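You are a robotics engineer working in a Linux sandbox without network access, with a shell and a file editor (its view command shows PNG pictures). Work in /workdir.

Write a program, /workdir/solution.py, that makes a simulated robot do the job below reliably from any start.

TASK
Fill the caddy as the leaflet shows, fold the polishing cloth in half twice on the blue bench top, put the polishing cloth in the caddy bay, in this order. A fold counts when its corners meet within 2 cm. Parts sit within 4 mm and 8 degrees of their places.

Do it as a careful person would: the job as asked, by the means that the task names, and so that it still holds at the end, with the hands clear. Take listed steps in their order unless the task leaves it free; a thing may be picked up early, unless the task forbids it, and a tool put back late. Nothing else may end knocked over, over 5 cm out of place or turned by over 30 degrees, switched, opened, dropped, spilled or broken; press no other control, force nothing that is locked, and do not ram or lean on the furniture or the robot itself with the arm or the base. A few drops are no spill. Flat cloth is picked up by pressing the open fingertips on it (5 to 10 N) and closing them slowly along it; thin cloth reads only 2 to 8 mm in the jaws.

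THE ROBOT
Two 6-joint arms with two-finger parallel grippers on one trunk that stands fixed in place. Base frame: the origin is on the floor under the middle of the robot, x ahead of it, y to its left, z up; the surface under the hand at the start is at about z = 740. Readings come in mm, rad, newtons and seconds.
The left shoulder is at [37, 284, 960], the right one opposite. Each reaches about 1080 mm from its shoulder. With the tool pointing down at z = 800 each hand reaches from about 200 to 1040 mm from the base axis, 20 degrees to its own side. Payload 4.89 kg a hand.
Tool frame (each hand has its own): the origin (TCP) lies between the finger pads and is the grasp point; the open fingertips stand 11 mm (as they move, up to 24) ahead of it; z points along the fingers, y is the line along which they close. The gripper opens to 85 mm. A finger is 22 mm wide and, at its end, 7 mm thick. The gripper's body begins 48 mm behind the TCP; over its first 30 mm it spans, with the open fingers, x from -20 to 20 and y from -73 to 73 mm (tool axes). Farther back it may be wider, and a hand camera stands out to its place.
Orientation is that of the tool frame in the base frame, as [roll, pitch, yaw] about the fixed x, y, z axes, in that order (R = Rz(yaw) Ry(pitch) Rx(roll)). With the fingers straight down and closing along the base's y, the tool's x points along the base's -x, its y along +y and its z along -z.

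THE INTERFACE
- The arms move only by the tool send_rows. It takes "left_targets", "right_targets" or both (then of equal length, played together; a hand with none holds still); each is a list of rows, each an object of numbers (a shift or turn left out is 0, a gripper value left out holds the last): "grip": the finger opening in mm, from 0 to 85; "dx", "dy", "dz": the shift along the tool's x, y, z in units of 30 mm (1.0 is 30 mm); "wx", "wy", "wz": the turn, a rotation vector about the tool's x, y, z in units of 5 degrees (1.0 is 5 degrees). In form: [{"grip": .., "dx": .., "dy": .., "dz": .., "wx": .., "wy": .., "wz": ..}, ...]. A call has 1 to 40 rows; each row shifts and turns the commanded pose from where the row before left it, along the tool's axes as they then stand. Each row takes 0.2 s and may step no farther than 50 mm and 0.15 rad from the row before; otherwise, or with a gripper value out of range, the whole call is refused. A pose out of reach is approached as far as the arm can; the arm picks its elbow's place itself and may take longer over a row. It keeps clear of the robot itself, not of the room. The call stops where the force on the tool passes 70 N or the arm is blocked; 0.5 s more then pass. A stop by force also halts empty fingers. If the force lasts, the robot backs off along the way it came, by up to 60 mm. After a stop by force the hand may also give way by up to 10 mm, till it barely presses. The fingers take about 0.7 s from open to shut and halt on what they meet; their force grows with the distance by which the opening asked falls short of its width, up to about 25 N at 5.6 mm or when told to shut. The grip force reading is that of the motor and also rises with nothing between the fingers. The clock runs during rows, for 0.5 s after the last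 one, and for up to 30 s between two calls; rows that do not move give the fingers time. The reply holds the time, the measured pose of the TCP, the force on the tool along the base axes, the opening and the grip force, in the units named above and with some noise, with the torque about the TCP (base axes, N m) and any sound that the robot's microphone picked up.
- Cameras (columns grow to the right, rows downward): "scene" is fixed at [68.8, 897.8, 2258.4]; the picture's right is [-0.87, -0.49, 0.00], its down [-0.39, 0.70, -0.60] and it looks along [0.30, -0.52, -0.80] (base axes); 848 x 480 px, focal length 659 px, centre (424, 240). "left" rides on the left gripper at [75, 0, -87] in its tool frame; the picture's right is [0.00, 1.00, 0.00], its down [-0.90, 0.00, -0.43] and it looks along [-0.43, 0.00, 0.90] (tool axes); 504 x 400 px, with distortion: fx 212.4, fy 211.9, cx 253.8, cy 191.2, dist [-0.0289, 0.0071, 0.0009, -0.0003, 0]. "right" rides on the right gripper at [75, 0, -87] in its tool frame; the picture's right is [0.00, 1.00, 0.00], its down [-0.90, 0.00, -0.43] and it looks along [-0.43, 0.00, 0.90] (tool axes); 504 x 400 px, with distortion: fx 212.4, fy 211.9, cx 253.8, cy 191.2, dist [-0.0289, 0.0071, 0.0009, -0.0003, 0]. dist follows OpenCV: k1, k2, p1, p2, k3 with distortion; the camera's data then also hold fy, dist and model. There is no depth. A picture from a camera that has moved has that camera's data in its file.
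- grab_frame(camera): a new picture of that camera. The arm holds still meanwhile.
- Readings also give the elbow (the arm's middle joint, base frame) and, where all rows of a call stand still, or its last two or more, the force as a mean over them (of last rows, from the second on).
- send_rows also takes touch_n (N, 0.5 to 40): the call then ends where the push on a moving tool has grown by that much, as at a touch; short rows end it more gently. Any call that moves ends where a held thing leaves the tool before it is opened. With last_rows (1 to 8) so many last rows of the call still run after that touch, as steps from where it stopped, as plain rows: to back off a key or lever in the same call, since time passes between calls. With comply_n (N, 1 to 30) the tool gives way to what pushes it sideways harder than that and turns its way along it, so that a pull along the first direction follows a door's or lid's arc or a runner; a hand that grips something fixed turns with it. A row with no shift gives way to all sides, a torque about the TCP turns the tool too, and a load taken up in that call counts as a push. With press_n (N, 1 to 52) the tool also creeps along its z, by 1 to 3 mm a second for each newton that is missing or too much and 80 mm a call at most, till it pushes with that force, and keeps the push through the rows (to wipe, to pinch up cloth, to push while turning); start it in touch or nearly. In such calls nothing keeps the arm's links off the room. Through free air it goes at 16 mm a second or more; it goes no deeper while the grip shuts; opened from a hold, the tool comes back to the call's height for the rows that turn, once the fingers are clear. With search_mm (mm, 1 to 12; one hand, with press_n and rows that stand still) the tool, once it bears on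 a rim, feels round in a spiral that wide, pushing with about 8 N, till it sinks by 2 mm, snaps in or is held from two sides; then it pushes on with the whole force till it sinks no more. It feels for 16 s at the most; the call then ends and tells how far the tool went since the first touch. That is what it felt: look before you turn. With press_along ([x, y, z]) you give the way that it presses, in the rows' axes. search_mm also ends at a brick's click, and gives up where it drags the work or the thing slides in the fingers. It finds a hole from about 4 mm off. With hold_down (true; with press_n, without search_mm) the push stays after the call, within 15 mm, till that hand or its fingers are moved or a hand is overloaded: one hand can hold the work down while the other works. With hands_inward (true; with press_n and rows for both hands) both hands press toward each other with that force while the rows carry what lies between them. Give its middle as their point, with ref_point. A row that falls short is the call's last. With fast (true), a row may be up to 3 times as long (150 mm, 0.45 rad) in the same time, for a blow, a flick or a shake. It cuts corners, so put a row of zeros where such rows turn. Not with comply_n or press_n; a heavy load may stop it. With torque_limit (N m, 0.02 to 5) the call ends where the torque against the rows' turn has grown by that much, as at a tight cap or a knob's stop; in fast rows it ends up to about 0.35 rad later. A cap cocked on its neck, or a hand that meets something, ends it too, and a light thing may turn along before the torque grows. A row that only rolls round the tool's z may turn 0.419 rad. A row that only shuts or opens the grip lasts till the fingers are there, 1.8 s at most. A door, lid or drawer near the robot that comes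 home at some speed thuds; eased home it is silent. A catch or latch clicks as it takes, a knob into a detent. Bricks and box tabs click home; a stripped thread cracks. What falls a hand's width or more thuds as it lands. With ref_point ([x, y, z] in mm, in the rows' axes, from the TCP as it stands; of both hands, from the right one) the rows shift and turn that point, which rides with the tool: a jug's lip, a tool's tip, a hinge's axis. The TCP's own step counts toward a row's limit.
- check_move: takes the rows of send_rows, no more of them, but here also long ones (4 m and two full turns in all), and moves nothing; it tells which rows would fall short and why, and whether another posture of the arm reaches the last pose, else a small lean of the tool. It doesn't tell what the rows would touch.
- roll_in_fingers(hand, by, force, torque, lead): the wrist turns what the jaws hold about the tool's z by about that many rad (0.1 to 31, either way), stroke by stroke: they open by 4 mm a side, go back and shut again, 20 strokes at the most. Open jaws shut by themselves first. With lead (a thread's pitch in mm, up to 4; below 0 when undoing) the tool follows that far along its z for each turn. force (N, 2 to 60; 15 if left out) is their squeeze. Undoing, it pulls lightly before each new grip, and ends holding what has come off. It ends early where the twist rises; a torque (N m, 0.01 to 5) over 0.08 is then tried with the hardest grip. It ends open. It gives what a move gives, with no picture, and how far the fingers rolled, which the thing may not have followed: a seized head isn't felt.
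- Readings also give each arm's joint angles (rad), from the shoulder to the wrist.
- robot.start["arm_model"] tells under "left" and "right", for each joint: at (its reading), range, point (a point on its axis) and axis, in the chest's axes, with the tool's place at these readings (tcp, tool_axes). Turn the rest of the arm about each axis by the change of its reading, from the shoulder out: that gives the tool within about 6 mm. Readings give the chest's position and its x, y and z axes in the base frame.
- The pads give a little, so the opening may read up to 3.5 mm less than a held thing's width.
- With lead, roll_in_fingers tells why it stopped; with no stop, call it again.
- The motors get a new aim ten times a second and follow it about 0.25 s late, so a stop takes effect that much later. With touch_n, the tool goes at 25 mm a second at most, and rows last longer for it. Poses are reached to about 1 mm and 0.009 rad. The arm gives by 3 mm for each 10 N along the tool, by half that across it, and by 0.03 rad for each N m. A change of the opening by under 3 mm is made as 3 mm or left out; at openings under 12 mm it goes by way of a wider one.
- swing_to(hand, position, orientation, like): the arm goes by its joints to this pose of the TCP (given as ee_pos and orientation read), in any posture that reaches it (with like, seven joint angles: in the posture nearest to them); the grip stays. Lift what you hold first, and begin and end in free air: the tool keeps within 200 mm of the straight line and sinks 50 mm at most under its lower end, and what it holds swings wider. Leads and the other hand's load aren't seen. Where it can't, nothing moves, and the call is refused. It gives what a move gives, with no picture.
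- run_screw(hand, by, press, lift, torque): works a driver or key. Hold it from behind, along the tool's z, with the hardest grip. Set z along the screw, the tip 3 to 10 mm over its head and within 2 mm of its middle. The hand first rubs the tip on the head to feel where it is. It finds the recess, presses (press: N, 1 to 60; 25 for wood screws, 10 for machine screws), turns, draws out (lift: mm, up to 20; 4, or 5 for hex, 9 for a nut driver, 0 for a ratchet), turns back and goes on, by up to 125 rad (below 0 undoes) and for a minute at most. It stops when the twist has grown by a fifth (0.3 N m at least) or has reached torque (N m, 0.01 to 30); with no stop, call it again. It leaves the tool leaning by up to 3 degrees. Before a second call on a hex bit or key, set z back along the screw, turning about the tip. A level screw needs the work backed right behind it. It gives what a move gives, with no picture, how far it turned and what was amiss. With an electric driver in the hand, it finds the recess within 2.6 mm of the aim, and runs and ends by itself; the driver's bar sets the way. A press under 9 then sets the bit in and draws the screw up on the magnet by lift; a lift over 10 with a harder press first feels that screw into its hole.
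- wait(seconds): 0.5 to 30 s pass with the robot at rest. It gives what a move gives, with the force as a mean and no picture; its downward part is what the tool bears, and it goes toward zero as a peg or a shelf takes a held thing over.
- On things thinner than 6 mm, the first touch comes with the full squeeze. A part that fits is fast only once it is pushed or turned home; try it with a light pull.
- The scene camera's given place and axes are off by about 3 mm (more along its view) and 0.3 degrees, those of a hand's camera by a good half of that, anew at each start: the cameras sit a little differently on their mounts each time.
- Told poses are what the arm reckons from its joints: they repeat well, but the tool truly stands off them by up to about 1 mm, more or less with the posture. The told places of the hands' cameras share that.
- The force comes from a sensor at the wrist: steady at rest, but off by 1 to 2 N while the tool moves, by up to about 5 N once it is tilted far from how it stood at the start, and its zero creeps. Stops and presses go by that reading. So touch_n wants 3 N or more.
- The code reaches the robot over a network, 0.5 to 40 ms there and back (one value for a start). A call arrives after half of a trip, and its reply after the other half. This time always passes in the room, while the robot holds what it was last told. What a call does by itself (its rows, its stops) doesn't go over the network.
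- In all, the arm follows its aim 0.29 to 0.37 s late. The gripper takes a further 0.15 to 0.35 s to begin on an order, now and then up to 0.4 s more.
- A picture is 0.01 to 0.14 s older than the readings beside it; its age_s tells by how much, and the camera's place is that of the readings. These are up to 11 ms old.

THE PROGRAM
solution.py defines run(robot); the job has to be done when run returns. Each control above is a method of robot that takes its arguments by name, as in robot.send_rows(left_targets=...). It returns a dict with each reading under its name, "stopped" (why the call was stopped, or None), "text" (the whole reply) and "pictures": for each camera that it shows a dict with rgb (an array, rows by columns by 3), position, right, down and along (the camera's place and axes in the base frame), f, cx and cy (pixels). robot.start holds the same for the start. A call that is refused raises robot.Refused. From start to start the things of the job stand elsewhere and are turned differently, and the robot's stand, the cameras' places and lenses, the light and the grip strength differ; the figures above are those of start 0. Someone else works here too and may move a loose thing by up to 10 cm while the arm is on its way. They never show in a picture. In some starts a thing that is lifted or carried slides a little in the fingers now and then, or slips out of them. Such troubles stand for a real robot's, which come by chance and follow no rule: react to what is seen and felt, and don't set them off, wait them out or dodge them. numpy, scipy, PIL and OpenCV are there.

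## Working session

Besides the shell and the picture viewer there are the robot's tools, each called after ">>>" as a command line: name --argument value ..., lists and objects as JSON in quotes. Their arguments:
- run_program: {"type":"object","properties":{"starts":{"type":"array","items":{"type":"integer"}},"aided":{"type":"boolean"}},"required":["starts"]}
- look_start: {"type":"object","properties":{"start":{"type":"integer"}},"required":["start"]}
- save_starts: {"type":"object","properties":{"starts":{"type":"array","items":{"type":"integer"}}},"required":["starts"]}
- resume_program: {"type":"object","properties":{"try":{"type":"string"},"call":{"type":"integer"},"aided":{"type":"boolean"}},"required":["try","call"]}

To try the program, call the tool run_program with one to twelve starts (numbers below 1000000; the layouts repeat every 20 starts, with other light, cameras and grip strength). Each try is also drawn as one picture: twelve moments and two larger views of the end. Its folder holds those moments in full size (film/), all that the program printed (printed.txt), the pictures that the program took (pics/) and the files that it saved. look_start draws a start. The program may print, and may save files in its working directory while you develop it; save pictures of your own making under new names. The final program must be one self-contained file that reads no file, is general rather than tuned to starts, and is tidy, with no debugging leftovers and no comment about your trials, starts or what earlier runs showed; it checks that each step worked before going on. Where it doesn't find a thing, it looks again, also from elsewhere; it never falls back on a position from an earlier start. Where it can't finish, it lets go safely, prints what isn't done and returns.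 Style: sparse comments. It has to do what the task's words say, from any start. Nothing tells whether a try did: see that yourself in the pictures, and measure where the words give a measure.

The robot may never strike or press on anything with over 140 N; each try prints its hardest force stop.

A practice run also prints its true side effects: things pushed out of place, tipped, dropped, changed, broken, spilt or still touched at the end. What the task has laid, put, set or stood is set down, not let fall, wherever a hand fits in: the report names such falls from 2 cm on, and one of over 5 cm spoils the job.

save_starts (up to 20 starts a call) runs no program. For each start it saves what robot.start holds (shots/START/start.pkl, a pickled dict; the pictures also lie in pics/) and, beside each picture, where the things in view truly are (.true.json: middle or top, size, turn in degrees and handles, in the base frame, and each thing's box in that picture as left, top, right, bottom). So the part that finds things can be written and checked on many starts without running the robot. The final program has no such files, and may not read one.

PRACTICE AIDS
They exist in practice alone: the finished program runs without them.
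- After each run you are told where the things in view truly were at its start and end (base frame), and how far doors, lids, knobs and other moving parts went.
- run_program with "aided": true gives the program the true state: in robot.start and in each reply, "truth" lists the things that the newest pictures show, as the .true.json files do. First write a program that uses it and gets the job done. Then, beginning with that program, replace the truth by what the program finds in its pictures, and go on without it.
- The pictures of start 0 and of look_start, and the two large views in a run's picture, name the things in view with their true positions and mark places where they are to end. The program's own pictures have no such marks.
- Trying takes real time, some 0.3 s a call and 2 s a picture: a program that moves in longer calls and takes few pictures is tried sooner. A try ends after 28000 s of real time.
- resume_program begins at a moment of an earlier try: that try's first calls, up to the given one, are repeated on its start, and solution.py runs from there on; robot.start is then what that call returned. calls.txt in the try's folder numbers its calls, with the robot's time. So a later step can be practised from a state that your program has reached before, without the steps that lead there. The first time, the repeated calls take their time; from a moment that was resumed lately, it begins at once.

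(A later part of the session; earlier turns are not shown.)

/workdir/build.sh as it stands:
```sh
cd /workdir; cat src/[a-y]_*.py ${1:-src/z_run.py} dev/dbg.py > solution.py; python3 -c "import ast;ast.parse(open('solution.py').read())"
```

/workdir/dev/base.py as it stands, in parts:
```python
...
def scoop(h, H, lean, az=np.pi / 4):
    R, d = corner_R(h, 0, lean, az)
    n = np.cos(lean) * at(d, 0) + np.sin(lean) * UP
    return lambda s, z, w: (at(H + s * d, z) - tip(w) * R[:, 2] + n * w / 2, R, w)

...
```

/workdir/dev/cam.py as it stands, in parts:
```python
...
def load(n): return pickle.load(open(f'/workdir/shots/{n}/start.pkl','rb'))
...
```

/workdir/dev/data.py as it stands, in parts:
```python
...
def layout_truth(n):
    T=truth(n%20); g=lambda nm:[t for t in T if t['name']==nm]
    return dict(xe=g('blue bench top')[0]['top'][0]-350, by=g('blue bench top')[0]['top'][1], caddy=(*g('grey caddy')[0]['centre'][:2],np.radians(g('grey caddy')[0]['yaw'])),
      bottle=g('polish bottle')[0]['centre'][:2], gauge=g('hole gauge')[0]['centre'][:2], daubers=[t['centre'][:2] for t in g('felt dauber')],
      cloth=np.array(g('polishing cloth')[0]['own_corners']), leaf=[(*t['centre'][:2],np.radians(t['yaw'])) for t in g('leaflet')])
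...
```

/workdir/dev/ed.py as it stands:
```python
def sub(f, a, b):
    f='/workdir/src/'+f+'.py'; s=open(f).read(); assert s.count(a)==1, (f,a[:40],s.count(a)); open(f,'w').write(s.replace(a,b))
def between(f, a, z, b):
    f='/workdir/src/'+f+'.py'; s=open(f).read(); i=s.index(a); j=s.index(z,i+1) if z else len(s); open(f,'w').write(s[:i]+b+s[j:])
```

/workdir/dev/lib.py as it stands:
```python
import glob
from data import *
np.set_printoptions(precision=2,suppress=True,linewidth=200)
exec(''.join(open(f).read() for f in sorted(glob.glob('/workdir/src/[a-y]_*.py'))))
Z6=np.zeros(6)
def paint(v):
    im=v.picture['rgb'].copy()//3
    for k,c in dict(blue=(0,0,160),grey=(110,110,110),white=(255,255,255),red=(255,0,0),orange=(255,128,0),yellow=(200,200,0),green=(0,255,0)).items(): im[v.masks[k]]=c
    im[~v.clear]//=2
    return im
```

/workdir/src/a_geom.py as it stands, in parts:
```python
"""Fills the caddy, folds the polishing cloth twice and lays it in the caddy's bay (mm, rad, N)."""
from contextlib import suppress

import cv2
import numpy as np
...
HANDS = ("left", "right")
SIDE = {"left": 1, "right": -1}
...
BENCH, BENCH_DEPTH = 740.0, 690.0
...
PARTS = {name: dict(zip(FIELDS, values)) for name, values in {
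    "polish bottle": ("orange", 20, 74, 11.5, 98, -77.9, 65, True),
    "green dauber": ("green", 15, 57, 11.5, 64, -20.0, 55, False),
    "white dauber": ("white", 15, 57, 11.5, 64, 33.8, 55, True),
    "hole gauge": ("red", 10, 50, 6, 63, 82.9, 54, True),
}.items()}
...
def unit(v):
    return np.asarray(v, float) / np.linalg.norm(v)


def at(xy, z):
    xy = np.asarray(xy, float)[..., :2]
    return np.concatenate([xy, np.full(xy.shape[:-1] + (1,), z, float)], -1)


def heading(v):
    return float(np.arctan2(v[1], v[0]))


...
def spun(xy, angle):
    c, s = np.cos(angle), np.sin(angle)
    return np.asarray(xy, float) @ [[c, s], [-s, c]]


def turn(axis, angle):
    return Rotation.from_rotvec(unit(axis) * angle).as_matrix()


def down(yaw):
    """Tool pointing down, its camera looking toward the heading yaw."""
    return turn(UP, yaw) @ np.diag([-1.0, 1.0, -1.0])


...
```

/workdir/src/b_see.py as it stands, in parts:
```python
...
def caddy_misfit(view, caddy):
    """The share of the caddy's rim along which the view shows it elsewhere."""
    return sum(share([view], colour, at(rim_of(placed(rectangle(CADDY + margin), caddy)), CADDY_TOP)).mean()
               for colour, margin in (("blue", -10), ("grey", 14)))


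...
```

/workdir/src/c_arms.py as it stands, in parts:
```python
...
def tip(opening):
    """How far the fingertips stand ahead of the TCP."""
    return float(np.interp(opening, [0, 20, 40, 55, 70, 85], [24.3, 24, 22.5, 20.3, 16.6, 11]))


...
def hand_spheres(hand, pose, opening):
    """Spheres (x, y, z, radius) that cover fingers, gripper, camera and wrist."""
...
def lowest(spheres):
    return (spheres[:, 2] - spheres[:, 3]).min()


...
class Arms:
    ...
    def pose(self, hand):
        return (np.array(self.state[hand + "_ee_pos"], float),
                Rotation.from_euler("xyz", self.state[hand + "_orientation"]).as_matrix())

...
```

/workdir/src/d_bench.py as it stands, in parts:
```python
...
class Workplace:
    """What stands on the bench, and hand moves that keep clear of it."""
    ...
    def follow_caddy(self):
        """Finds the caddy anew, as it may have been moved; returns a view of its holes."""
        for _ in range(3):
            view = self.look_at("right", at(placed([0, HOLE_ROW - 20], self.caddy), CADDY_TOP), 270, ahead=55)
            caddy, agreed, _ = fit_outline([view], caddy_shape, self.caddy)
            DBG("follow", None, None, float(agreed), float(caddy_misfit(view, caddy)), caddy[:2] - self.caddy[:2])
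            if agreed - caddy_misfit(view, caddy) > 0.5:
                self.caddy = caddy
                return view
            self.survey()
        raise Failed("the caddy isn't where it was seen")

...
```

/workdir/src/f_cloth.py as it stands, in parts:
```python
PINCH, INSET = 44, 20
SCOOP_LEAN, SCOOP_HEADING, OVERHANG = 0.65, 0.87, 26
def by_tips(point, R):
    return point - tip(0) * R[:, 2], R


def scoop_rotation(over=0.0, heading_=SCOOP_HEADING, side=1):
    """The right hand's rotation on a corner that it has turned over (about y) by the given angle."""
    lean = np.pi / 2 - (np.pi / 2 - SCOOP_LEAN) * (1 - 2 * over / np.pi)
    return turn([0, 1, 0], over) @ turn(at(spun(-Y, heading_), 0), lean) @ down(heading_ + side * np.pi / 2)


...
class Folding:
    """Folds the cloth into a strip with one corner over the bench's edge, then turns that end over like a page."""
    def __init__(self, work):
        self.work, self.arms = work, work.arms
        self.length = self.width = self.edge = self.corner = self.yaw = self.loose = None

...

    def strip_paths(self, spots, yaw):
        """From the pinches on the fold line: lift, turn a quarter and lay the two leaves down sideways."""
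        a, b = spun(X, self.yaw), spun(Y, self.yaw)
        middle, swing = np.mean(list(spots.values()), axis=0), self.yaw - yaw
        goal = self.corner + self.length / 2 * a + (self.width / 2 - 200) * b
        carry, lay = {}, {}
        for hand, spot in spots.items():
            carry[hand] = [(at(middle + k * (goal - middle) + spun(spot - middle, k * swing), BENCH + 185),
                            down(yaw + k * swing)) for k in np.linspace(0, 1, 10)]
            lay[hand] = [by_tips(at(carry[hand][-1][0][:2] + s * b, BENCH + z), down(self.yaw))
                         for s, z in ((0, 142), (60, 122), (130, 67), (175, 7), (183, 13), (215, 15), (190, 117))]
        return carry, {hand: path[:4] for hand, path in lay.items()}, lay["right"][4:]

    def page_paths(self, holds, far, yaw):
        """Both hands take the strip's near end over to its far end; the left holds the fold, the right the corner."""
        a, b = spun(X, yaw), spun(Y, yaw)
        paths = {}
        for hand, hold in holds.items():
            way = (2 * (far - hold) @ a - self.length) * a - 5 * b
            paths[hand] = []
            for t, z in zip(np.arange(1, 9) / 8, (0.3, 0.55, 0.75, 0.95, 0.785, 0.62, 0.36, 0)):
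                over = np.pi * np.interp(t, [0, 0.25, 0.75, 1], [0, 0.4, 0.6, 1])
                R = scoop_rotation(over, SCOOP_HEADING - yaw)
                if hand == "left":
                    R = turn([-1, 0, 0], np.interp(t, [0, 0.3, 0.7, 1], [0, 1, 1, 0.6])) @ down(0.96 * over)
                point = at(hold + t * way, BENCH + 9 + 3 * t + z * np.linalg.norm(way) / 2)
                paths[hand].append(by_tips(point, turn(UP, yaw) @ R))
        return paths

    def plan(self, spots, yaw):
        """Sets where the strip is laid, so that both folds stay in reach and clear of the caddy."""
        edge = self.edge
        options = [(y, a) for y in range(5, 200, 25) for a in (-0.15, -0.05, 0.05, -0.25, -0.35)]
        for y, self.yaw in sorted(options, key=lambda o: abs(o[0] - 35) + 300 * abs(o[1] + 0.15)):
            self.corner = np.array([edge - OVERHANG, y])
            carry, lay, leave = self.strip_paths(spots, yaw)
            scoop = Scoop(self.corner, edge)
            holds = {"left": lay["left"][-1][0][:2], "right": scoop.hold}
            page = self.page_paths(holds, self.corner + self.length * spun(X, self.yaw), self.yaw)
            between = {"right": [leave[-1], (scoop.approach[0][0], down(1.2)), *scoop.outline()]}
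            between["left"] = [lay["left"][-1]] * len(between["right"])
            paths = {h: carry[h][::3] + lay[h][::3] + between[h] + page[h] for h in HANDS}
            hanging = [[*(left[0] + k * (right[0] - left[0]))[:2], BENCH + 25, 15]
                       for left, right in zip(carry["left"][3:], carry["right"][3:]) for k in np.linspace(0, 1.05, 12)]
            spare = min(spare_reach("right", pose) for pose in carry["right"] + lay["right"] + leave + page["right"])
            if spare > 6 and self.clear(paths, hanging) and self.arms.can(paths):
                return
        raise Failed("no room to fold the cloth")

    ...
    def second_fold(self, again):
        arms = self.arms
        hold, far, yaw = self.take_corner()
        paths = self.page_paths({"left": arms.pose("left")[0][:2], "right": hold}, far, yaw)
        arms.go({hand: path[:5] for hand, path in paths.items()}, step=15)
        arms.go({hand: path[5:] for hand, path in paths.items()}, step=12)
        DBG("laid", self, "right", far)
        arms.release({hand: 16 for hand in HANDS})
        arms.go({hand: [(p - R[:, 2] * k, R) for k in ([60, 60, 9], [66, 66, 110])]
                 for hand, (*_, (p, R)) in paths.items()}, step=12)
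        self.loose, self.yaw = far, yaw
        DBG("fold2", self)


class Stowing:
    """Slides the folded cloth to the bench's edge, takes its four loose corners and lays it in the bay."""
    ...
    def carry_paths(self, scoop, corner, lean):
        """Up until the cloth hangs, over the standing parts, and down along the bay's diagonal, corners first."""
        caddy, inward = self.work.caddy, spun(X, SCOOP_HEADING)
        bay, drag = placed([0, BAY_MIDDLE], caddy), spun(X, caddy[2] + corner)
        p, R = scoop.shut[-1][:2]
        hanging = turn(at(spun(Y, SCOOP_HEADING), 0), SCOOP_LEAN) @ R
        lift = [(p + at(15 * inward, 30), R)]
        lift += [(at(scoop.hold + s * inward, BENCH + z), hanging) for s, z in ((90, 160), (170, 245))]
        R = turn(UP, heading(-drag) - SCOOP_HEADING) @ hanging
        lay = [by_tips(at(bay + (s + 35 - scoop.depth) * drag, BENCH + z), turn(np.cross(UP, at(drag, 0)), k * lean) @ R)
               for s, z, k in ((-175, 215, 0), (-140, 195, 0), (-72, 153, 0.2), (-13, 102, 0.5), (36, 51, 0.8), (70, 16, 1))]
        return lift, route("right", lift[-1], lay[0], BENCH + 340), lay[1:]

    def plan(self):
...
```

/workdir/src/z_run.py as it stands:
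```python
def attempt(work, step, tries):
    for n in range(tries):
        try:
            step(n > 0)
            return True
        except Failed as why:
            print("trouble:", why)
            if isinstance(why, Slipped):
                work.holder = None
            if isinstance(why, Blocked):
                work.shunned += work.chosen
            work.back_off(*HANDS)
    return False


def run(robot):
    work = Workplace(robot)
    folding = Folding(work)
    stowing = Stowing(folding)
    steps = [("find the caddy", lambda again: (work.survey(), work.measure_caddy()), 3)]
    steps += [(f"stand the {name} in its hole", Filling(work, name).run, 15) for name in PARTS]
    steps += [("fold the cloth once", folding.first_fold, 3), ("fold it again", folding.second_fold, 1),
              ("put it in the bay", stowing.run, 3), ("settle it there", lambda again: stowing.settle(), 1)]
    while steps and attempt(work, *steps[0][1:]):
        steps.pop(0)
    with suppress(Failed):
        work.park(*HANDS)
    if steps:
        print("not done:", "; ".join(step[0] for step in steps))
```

```bash
cd /workdir; python3 - <<'EOF'
exec(open('dev/ed.py').read())
between('f_cloth','    def strip_paths','    def page_paths','''    def strip_paths(self, spots, yaw):
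        """From the pinches on the fold line: lift, turn a quarter and draw the two leaves out sideways."""
        a, b = spun(X, self.yaw), spun(Y, self.yaw)
        middle, swing = np.mean(list(spots.values()), axis=0), self.yaw - yaw
        goal = self.corner + self.length / 2 * a + (self.width / 2 - 212) * b
        carry, lay = {}, {}
        for hand, lean in zip(HANDS, (LAY_LEAN, self.lean)):
            carry[hand] = [(at(middle + k * (goal - middle) + spun(spots[hand] - middle, k * swing), BENCH + 185),
                            down(yaw + k * swing)) for k in np.linspace(0, 1, 10)]
            lay[hand] = [by_tips(at(carry[hand][-1][0][:2] + s * b, BENCH + z), turn(at(-a, 0), k * lean) @ down(self.yaw))
                         for s, z, k in ((0, 142, 0), (60, 122, 0.2), (130, 67, 0.65), (170, 16, 1), (195, 10, 1),
                                         (203, 14, 1), (235, 15, 0), (210, 117, 0))]
        return carry, {hand: path[:5] for hand, path in lay.items()}, lay["right"][5:]

''')
sub('f_cloth','PINCH, INSET = 44, 20','PINCH, INSET, LAY_LEAN = 44, 20, 0.7')
sub('f_cloth','[0, 1, 1, 0.6]','[LAY_LEAN, 1, 1, 0.6]')
sub('f_cloth','''def scoop_rotation''','''def tips_of(pose):
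    return (pose[0] + tip(0) * pose[1][:, 2])[:2]


def scoop_rotation''')
sub('f_cloth','lay["left"][-1][0][:2]','tips_of(lay["left"][-1])')
sub('f_cloth','arms.pose("left")[0][:2]','tips_of(arms.pose("left"))')
between('f_cloth','        options = [(y, a) for y','            self.corner = np.array','''        options = product(range(5, 200, 25), (-0.15, -0.25, -0.05, -0.35), (0.3, 0))
        for y, self.yaw, self.lean in sorted(options, key=lambda o: abs(o[0] - 35) + 600 * abs(o[1] + 0.16) - 100 * o[2]):
''')
sub('f_cloth','self.corner = self.yaw = self.loose = None','self.corner = self.yaw = self.lean = self.loose = None')
sub('a_geom','from contextlib import suppress\n','from contextlib import suppress\nfrom itertools import product\n')
sub('f_cloth','(s + 35 - scoop.depth)','(s + 23 - scoop.depth)')
sub('d_bench','if agreed - caddy_misfit(view, caddy) > 0.5:','if agreed - caddy_misfit(view, caddy) / 2 > 0.55:')
EOF
cat > dev/t8.py <<'EOF'
from lib import *
class FakeRobot:
    start=load(0)
import lib; lib.DBG=lambda *a: print(*np.round(a[3:],2),end=' ')
for n in range(20):
    T=layout_truth(n); w=Workplace(FakeRobot); w.caddy=np.array(T['caddy']); w.seated=list(PARTS); w.bench=np.array([[T['xe'],T['by']-650],[T['xe']+700,T['by']+650]])
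    w.leaflet=np.array([T['xe']+475,T['by'],0]); w.arms.can=lambda p: True
    f=Folding(w); f.edge=T['xe']; c=T['cloth'][:,:2]; nl,nr,fr,fl=c
    ahead,left=(fl+fr-nl-nr)/2,(nl+fl-nr-fr)/2; f.width=f.length=320
    spots = {hand: c.mean(0) + SIDE[hand] * (left / 2 - INSET * unit(left)) for hand in HANDS}
    try:
        yaw=heading(ahead)-np.pi/2; f.plan(spots,yaw); print(n,':',f.corner[1],f.yaw,f.lean,round(lowest(hand_spheres('left',f.strip_paths(spots,yaw)[1]['left'][-1],3)[14:])-740),end=' | '); Stowing(f).plan(); print(end='; ')
    except Failed as e: print(n,e)
EOF
sh build.sh; cd dev; python3 t8.py
```

```text
0 : 5.0 -0.15 0.3 61 | 0.79 0.5 45.0 -1.0 ; 1 : 30.0 -0.15 0 61 | 0.79 0.5 70.0 1.0 ; 2 : 30.0 -0.15 0 61 | 0.79 0.5 70.0 1.0 ; 3 : 30.0 -0.15 0 61 | 0.79 0.5 70.0 1.0 ; 4 : 30.0 -0.15 0.3 61 | 0.79 0.5 70.0 1.0 ; 5 : 30.0 -0.15 0.3 61 | 0.79 0.5 70.0 -1.0 ; 6 : 30.0 -0.15 0.3 61 | 0.79 0.5 70.0 1.0 ; 7 : 80.0 -0.15 0 61 | 0.79 0.5 120.0 1.0 ; 8 : 30.0 -0.15 0.3 61 | 0.79 0.5 70.0 1.0 ; 9 : 30.0 -0.15 0.3 61 | 0.79 0.5 70.0 1.0 ; 10 : 30.0 -0.15 0.3 61 | 0.79 0.5 70.0 1.0 ; 11 : 30.0 -0.15 0.3 61 | 0.79 0.5 70.0 1.0 ; 12 : 55.0 -0.15 0.3 61 | 0.79 0.5 95.0 1.0 ; 13 : 30.0 -0.15 0.3 61 | 0.79 0.5 70.0 1.0 ; 14 : 55.0 -0.15 0.3 61 | 0.79 0.5 95.0 1.0 ; 15 : 30.0 -0.15 0.3 61 | 0.79 0.5 70.0 -1.0 ; 16 : 30.0 -0.15 0.3 61 | 0.79 0.5 70.0 1.0 ; 17 : 30.0 -0.15 0.3 61 | 0.79 0.5 70.0 1.0 ; 18 : 30.0 -0.15 0.3 61 | 0.79 0.5 70.0 1.0 ; 19 : 105.0 -0.15 0 61 | 0.79 0.5 145.0 -1.0 ; 
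```

>>> run_program --starts '[49,46,42,59,52,47]' --aided true

```text
start 49: the program ran to its end; ended at 353 s after 138 calls; force stops 0; side effects: none; picture: runs/043_start49/film.png
truly, at the start (base frame, mm): grey caddy middle [482.0, -293.0, 755.0], turned -84.0 degrees; polish bottle middle [691.0, -334.0, 789.0], turned 14.0 degrees; felt dauber middle [458.0, 277.0, 772.0], turned -20.0 degrees; felt dauber middle [711.0, 218.0, 772.0], turned 33.0 degrees; hole gauge middle [719.0, -419.0, 771.0], turned 155.0 degrees; polishing cloth middle [602.0, 13.0, 741.0], its own corners [[479.0, 202.0, 741.0], [417.0, -110.0, 741.0], [724.0, -170.0, 741.0], [790.0, 135.0, 742.0]], 99% lying open; blue bench top top [670.0, -50.0, 740.0], turned 90.0 degrees; caddy bay top [450.0, -296.0, 744.0], turned 96.0 degrees
truly, at the end (base frame, mm): grey caddy middle [482.0, -293.0, 755.0], turned -84.0 degrees; polish bottle middle [575.0, -207.0, 793.0], turned 37.0 degrees; felt dauber middle [581.0, -264.0, 776.0], turned -14.0 degrees; felt dauber middle [586.0, -316.0, 776.0], turned -51.0 degrees; hole gauge middle [591.0, -367.0, 775.0], turned 161.0 degrees; polishing cloth middle [452.0, -304.0, 748.0], its own corners [[536.0, -373.0, 746.0], [523.0, -376.0, 747.0], [521.0, -373.0, 745.0], [529.0, -374.0, 750.0]], 25% lying open; blue bench top top [670.0, -50.0, 740.0], turned 90.0 degrees; caddy bay top [450.0, -297.0, 744.0], turned 96.0 degrees
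[23] follow 0.77 0.25 [-0.  -0.3] 
[103] fold1 [296.  30.] -0.15 near [2,4] far [-2,4] hem [0,4,-8]
[111] laid far moved [-2,-5] o3.2 jaw [[-3,-1,-34],[-7,0,-30]]
[113] fold2  a[15,10,1,-1] b[-1,-1,-1,1] z[4,6,3,1] S 16 top 760.0
[117] stow plan 0.79 0.50 70.00 1 
[128] scooped4 24 o4.0 jaw [[-3,0,-37],[-12,0,-42],[-16,0,-28],[-12,1,-19]]
[137] bay [-80.4 -88.2] [87.2 82.8] a[14,7,1,-1] b[4,2,-1,1] z[6,10,7,5] S 15 top 762.0

start 46: the program ran to its end; ended at 333 s after 141 calls; force stops 0; side effects: none; picture: runs/043_start46/film.png
truly, at the start (base frame, mm): grey caddy middle [447.0, -310.0, 755.0], turned -89.0 degrees; polish bottle middle [712.0, -260.0, 789.0], turned 13.0 degrees; felt dauber middle [549.0, 336.0, 772.0], turned 166.0 degrees; felt dauber middle [614.0, 239.0, 772.0], turned -87.0 degrees; hole gauge middle [621.0, -276.0, 771.0], turned -91.0 degrees; polishing cloth middle [553.0, 57.0, 741.0], its own corners [[442.0, 253.0, 741.0], [360.0, -55.0, 741.0], [664.0, -133.0, 741.0], [746.0, 168.0, 742.0]], 99% lying open; blue bench top top [620.0, 0.0, 740.0], turned 90.0 degrees; caddy bay top [414.0, -311.0, 744.0], turned 91.0 degrees; leaflet middle [851.0, 86.0, 873.0], turned -89.0 degrees
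truly, at the end (base frame, mm): grey caddy middle [447.0, -310.0, 755.0], turned -89.0 degrees; polish bottle middle [546.0, -231.0, 793.0], turned 45.0 degrees; felt dauber middle [547.0, -289.0, 776.0], turned 79.0 degrees; felt dauber middle [547.0, -342.0, 776.0], turned -81.0 degrees; hole gauge middle [548.0, -392.0, 775.0], turned -180.0 degrees; polishing cloth middle [416.0, -311.0, 748.0], its own corners [[492.0, -386.0, 748.0], [484.0, -380.0, 747.0], [485.0, -377.0, 745.0], [489.0, -387.0, 750.0]], 27% lying open; blue bench top top [620.0, 0.0, 740.0], turned 90.0 degrees; caddy bay top [414.0, -311.0, 744.0], turned 91.0 degrees
[106] fold1 [244.5  30. ] -0.25 near [0,2] far [-2,3] hem [1,0,-6]
[114] laid far moved [0,-1] o3.3 jaw [[3,0,-30],[-2,0,-26]]
[116] fold2  a[5,3,0,0] b[-12,-8,-2,2] z[4,6,3,1] S 15 top 759.0
[120] stow plan 0.79 0.50 70.00 1 
[131] scooped4 26 o5.9 jaw [[-4,-1,-33],[-7,-2,-37],[2,1,-23],[5,2,-16]]
[140] bay [-84.7 -81.9] [79.4 82.1] a[9,6,0,0] b[-5,-7,-2,2] z[8,10,7,5] S 12 top 760.0

start 42: the program ran to its end; ended at 396 s after 148 calls; force stops 0; side effects: none; picture: runs/043_start42/film.png
truly, at the start (base frame, mm): grey caddy middle [754.0, -399.0, 755.0], turned 88.0 degrees; polish bottle middle [827.0, -137.0, 789.0], turned 21.0 degrees; felt dauber middle [794.0, 311.0, 772.0], turned 8.0 degrees; felt dauber middle [867.0, 311.0, 772.0], turned 19.0 degrees; hole gauge middle [715.0, -220.0, 771.0], turned -31.0 degrees; polishing cloth middle [750.0, 79.0, 741.0], its own corners [[620.0, 263.0, 741.0], [569.0, -51.0, 741.0], [879.0, -100.0, 741.0], [932.0, 209.0, 742.0]], 99% lying open; blue bench top top [820.0, 50.0, 740.0], turned 90.0 degrees; caddy bay top [786.0, -401.0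, 744.0], turned -92.0 degrees
truly, at the end (base frame, mm): grey caddy middle [756.0, -395.0, 755.0], turned 87.0 degrees; polish bottle middle [653.0, -469.0, 793.0], turned 49.0 degrees; felt dauber middle [655.0, -411.0, 776.0], turned 95.0 degrees; felt dauber middle [658.0, -356.0, 776.0], turned 106.0 degrees; hole gauge middle [660.0, -307.0, 775.0], turned -33.0 degrees; polishing cloth middle [784.0, -393.0, 747.0], its own corners [[717.0, -311.0, 748.0], [721.0, -313.0, 746.0], [720.0, -316.0, 745.0], [723.0, -308.0, 750.0]], 27% lying open; blue bench top top [820.0, 50.0, 740.0], turned 90.0 degrees; caddy bay top [788.0, -397.0, 744.0], turned -93.0 degrees
[113] fold1 [445.5  30. ] -0.15 near [2,1] far [2,8] hem [0,2,-5]
[121] laid far moved [4,-3] o3.2 jaw [[0,0,-29],[-4,1,-25]]
[123] fold2  a[6,0,0,0] b[-4,-5,-4,4] z[3,6,2,1] S 10 top 757.0
[127] stow plan 0.79 0.50 70.00 1 
[138] scooped4 25 o5.2 jaw [[-5,1,-39],[-11,-1,-42],[-7,1,-32],[0,2,-29]]
[147] bay [-83.3 -82.1] [85.2 85.2] a[-4,2,0,0] b[3,7,2,-2] z[8,10,6,5] S 10 top 760.0

start 59: the program ran to its end; ended at 361 s after 146 calls; force stops 0; side effects: none; picture: runs/043_start59/film.png
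truly, at the start (base frame, mm): grey caddy middle [564.0, -167.0, 755.0], turned -99.0 degrees; polish bottle middle [844.0, -149.0, 789.0], turned -124.0 degrees; felt dauber middle [785.0, 316.0, 772.0], turned -121.0 degrees; felt dauber middle [568.0, 418.0, 772.0], turned 7.0 degrees; hole gauge middle [760.0, -97.0, 771.0], turned -125.0 degrees; polishing cloth middle [566.0, 143.0, 741.0], its own corners [[446.0, 333.0, 741.0], [379.0, 22.0, 741.0], [686.0, -42.0, 741.0], [754.0, 263.0, 742.0]], 99% lying open; blue bench top top [720.0, 100.0, 740.0], turned 90.0 degrees; caddy bay top [532.0, -162.0, 744.0], turned 81.0 degrees
truly, at the end (base frame, mm): grey caddy middle [564.0, -167.0, 755.0], turned -99.0 degrees; polish bottle middle [675.0, -104.0, 793.0], turned -133.0 degrees; felt dauber middle [666.0, -161.0, 776.0], turned -41.0 degrees; felt dauber middle [658.0, -214.0, 776.0], turned 92.0 degrees; hole gauge middle [651.0, -264.0, 775.0], turned 165.0 degrees; polishing cloth middle [538.0, -160.0, 747.0], its own corners [[594.0, -252.0, 746.0], [592.0, -245.0, 746.0], [595.0, -242.0, 745.0], [587.0, -252.0, 750.0]], 27% lying open; blue bench top top [720.0, 100.0, 740.0], turned 90.0 degrees; caddy bay top [532.0, -162.0, 744.0], turned 81.0 degrees
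[112] fold1 [344. 105.] -0.15 near [2,2] far [1,6] hem [1,0,-8]
[120] laid far moved [5,-2] o2.9 jaw [[0,0,-28],[-5,0,-23]]
[122] fold2  a[5,1,0,0] b[-7,-3,-3,3] z[4,6,2,1] S 12 top 757.0
[126] stow plan 0.79 0.50 145.00 -1 
[137] scooped4 29 o4.0 jaw [[5,0,-39],[7,1,-40],[2,-1,-32],[-3,-2,-26]]
[145] bay [-90.6 -78.4] [81.1 86.8] a[2,-5,-1,1] b[-8,-9,-2,2] z[6,10,6,5] S 14 top 760.0

start 52: the program ran to its end; ended at 412 s after 171 calls; force stops 0; side effects: none; picture: runs/043_start52/film.png
truly, at the start (base frame, mm): grey caddy middle [505.0, -255.0, 755.0], turned -19.0 degrees; polish bottle middle [760.0, -222.0, 789.0], turned 37.0 degrees; felt dauber middle [748.0, 405.0, 772.0], turned 113.0 degrees; felt dauber middle [432.0, 440.0, 772.0], turned 121.0 degrees; hole gauge middle [693.0, -194.0, 771.0], turned 157.0 degrees; polishing cloth middle [508.0, 136.0, 741.0], its own corners [[351.0, 296.0, 741.0], [351.0, -22.0, 741.0], [665.0, -20.0, 741.0], [667.0, 293.0, 742.0]], 97% lying open; blue bench top top [620.0, 50.0, 740.0], turned 90.0 degrees; caddy bay top [494.0, -285.0, 744.0], turned 161.0 degrees; leaflet middle [859.0, 50.0, 873.0], turned -90.0 degrees
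truly, at the end (base frame, mm): grey caddy middle [503.0, -247.0, 755.0], turned -19.0 degrees; polish bottle middle [464.0, -126.0, 793.0], turned 92.0 degrees; felt dauber middle [518.0, -145.0, 776.0], turned 93.0 degrees; felt dauber middle [569.0, -164.0, 776.0], turned 104.0 degrees; hole gauge middle [616.0, -179.0, 775.0], turned 133.0 degrees; polishing cloth middle [494.0, -271.0, 747.0], its own corners [[594.0, -232.0, 748.0], [587.0, -233.0, 746.0], [587.0, -232.0, 745.0], [592.0, -238.0, 752.0]], 27% lying open; caddy bay top [492.0, -277.0, 744.0], turned 161.0 degrees
trouble: left the tool @84 r[672,-190,885]
[136] fold1 [243.5  80. ] -0.25 near [0,2] far [0,2] hem [0,4,-9]
[144] laid far moved [6,-3] o2.9 jaw [[6,-1,-36],[0,0,-30]]
[146] fold2  a[0,-5,0,0] b[-8,-5,-1,1] z[4,9,3,1] S 11 top 756.0
[150] stow plan 0.79 0.50 120.00 1 
[161] scooped4 27 o4.3 jaw [[-2,0,-37],[-7,-2,-40],[2,0,-30],[5,2,-25]]
[170] bay [-88.1 -78.3] [82.7 87.3] a[7,6,0,0] b[2,-4,0,0] z[8,12,6,5] S 10 top 760.0

start 47: the program ran to its end; ended at 376 s after 150 calls; force stops 0; side effects: none; picture: runs/043_start47/film.png
truly, at the start (base frame, mm): grey caddy middle [599.0, -231.0, 755.0], turned -62.0 degrees; polish bottle middle [901.0, -98.0, 789.0], turned 137.0 degrees; felt dauber middle [763.0, 364.0, 772.0], turned -79.0 degrees; felt dauber middle [840.0, 361.0, 772.0], turned -126.0 degrees; hole gauge middle [797.0, -82.0, 771.0], turned -82.0 degrees; polishing cloth middle [644.0, 174.0, 741.0], its own corners [[528.0, 367.0, 741.0], [454.0, 58.0, 741.0], [759.0, -14.0, 741.0], [835.0, 290.0, 742.0]], 99% lying open; blue bench top top [770.0, 100.0, 740.0], turned 90.0 degrees; caddy bay top [570.0, -247.0, 744.0], turned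 118.0 degrees
truly, at the end (base frame, mm): grey caddy middle [599.0, -231.0, 755.0], turned -62.0 degrees; polish bottle middle [652.0, -116.0, 793.0], turned 150.0 degrees; felt dauber middle [679.0, -169.0, 776.0], turned -141.0 degrees; felt dauber middle [704.0, -215.0, 776.0], turned 173.0 degrees; hole gauge middle [726.0, -259.0, 775.0], turned -85.0 degrees; polishing cloth middle [582.0, -247.0, 747.0], its own corners [[680.0, -283.0, 748.0], [678.0, -284.0, 746.0], [676.0, -281.0, 745.0], [676.0, -288.0, 751.0]], 27% lying open; blue bench top top [770.0, 100.0, 740.0], turned 90.0 degrees; caddy bay top [570.0, -247.0, 744.0], turned 118.0 degrees
[115] fold1 [393.5  80. ] -0.15 near [2,1] far [3,9] hem [2,2,-6]
[123] laid far moved [5,-4] o3.1 jaw [[4,-1,-29],[0,0,-25]]
[125] fold2  a[3,-4,0,0] b[-5,-4,-4,4] z[3,6,2,1] S 10 top 755.0
[129] stow plan 0.79 0.50 120.00 1 
[140] scooped4 27 o3.9 jaw [[-3,0,-42],[-8,-1,-45],[-3,1,-36],[4,2,-28]]
[149] bay [-80.7 -74.7] [86.8 90.7] a[3,0,1,-1] b[0,-6,-1,1] z[8,11,6,5] S 9 top 760.0
```

```bash
cd /workdir && wc -l src/*.py && cat build.sh
```

```text
  121 src/a_geom.py
  292 src/b_see.py
  144 src/c_arms.py
  161 src/d_bench.py
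  157 src/e_parts.py
  322 src/f_cloth.py
   29 src/z_run.py
 1226 total
cd /workdir; cat src/[a-y]_*.py ${1:-src/z_run.py} dev/dbg.py > solution.py; python3 -c "import ast;ast.parse(open('solution.py').read())"
```

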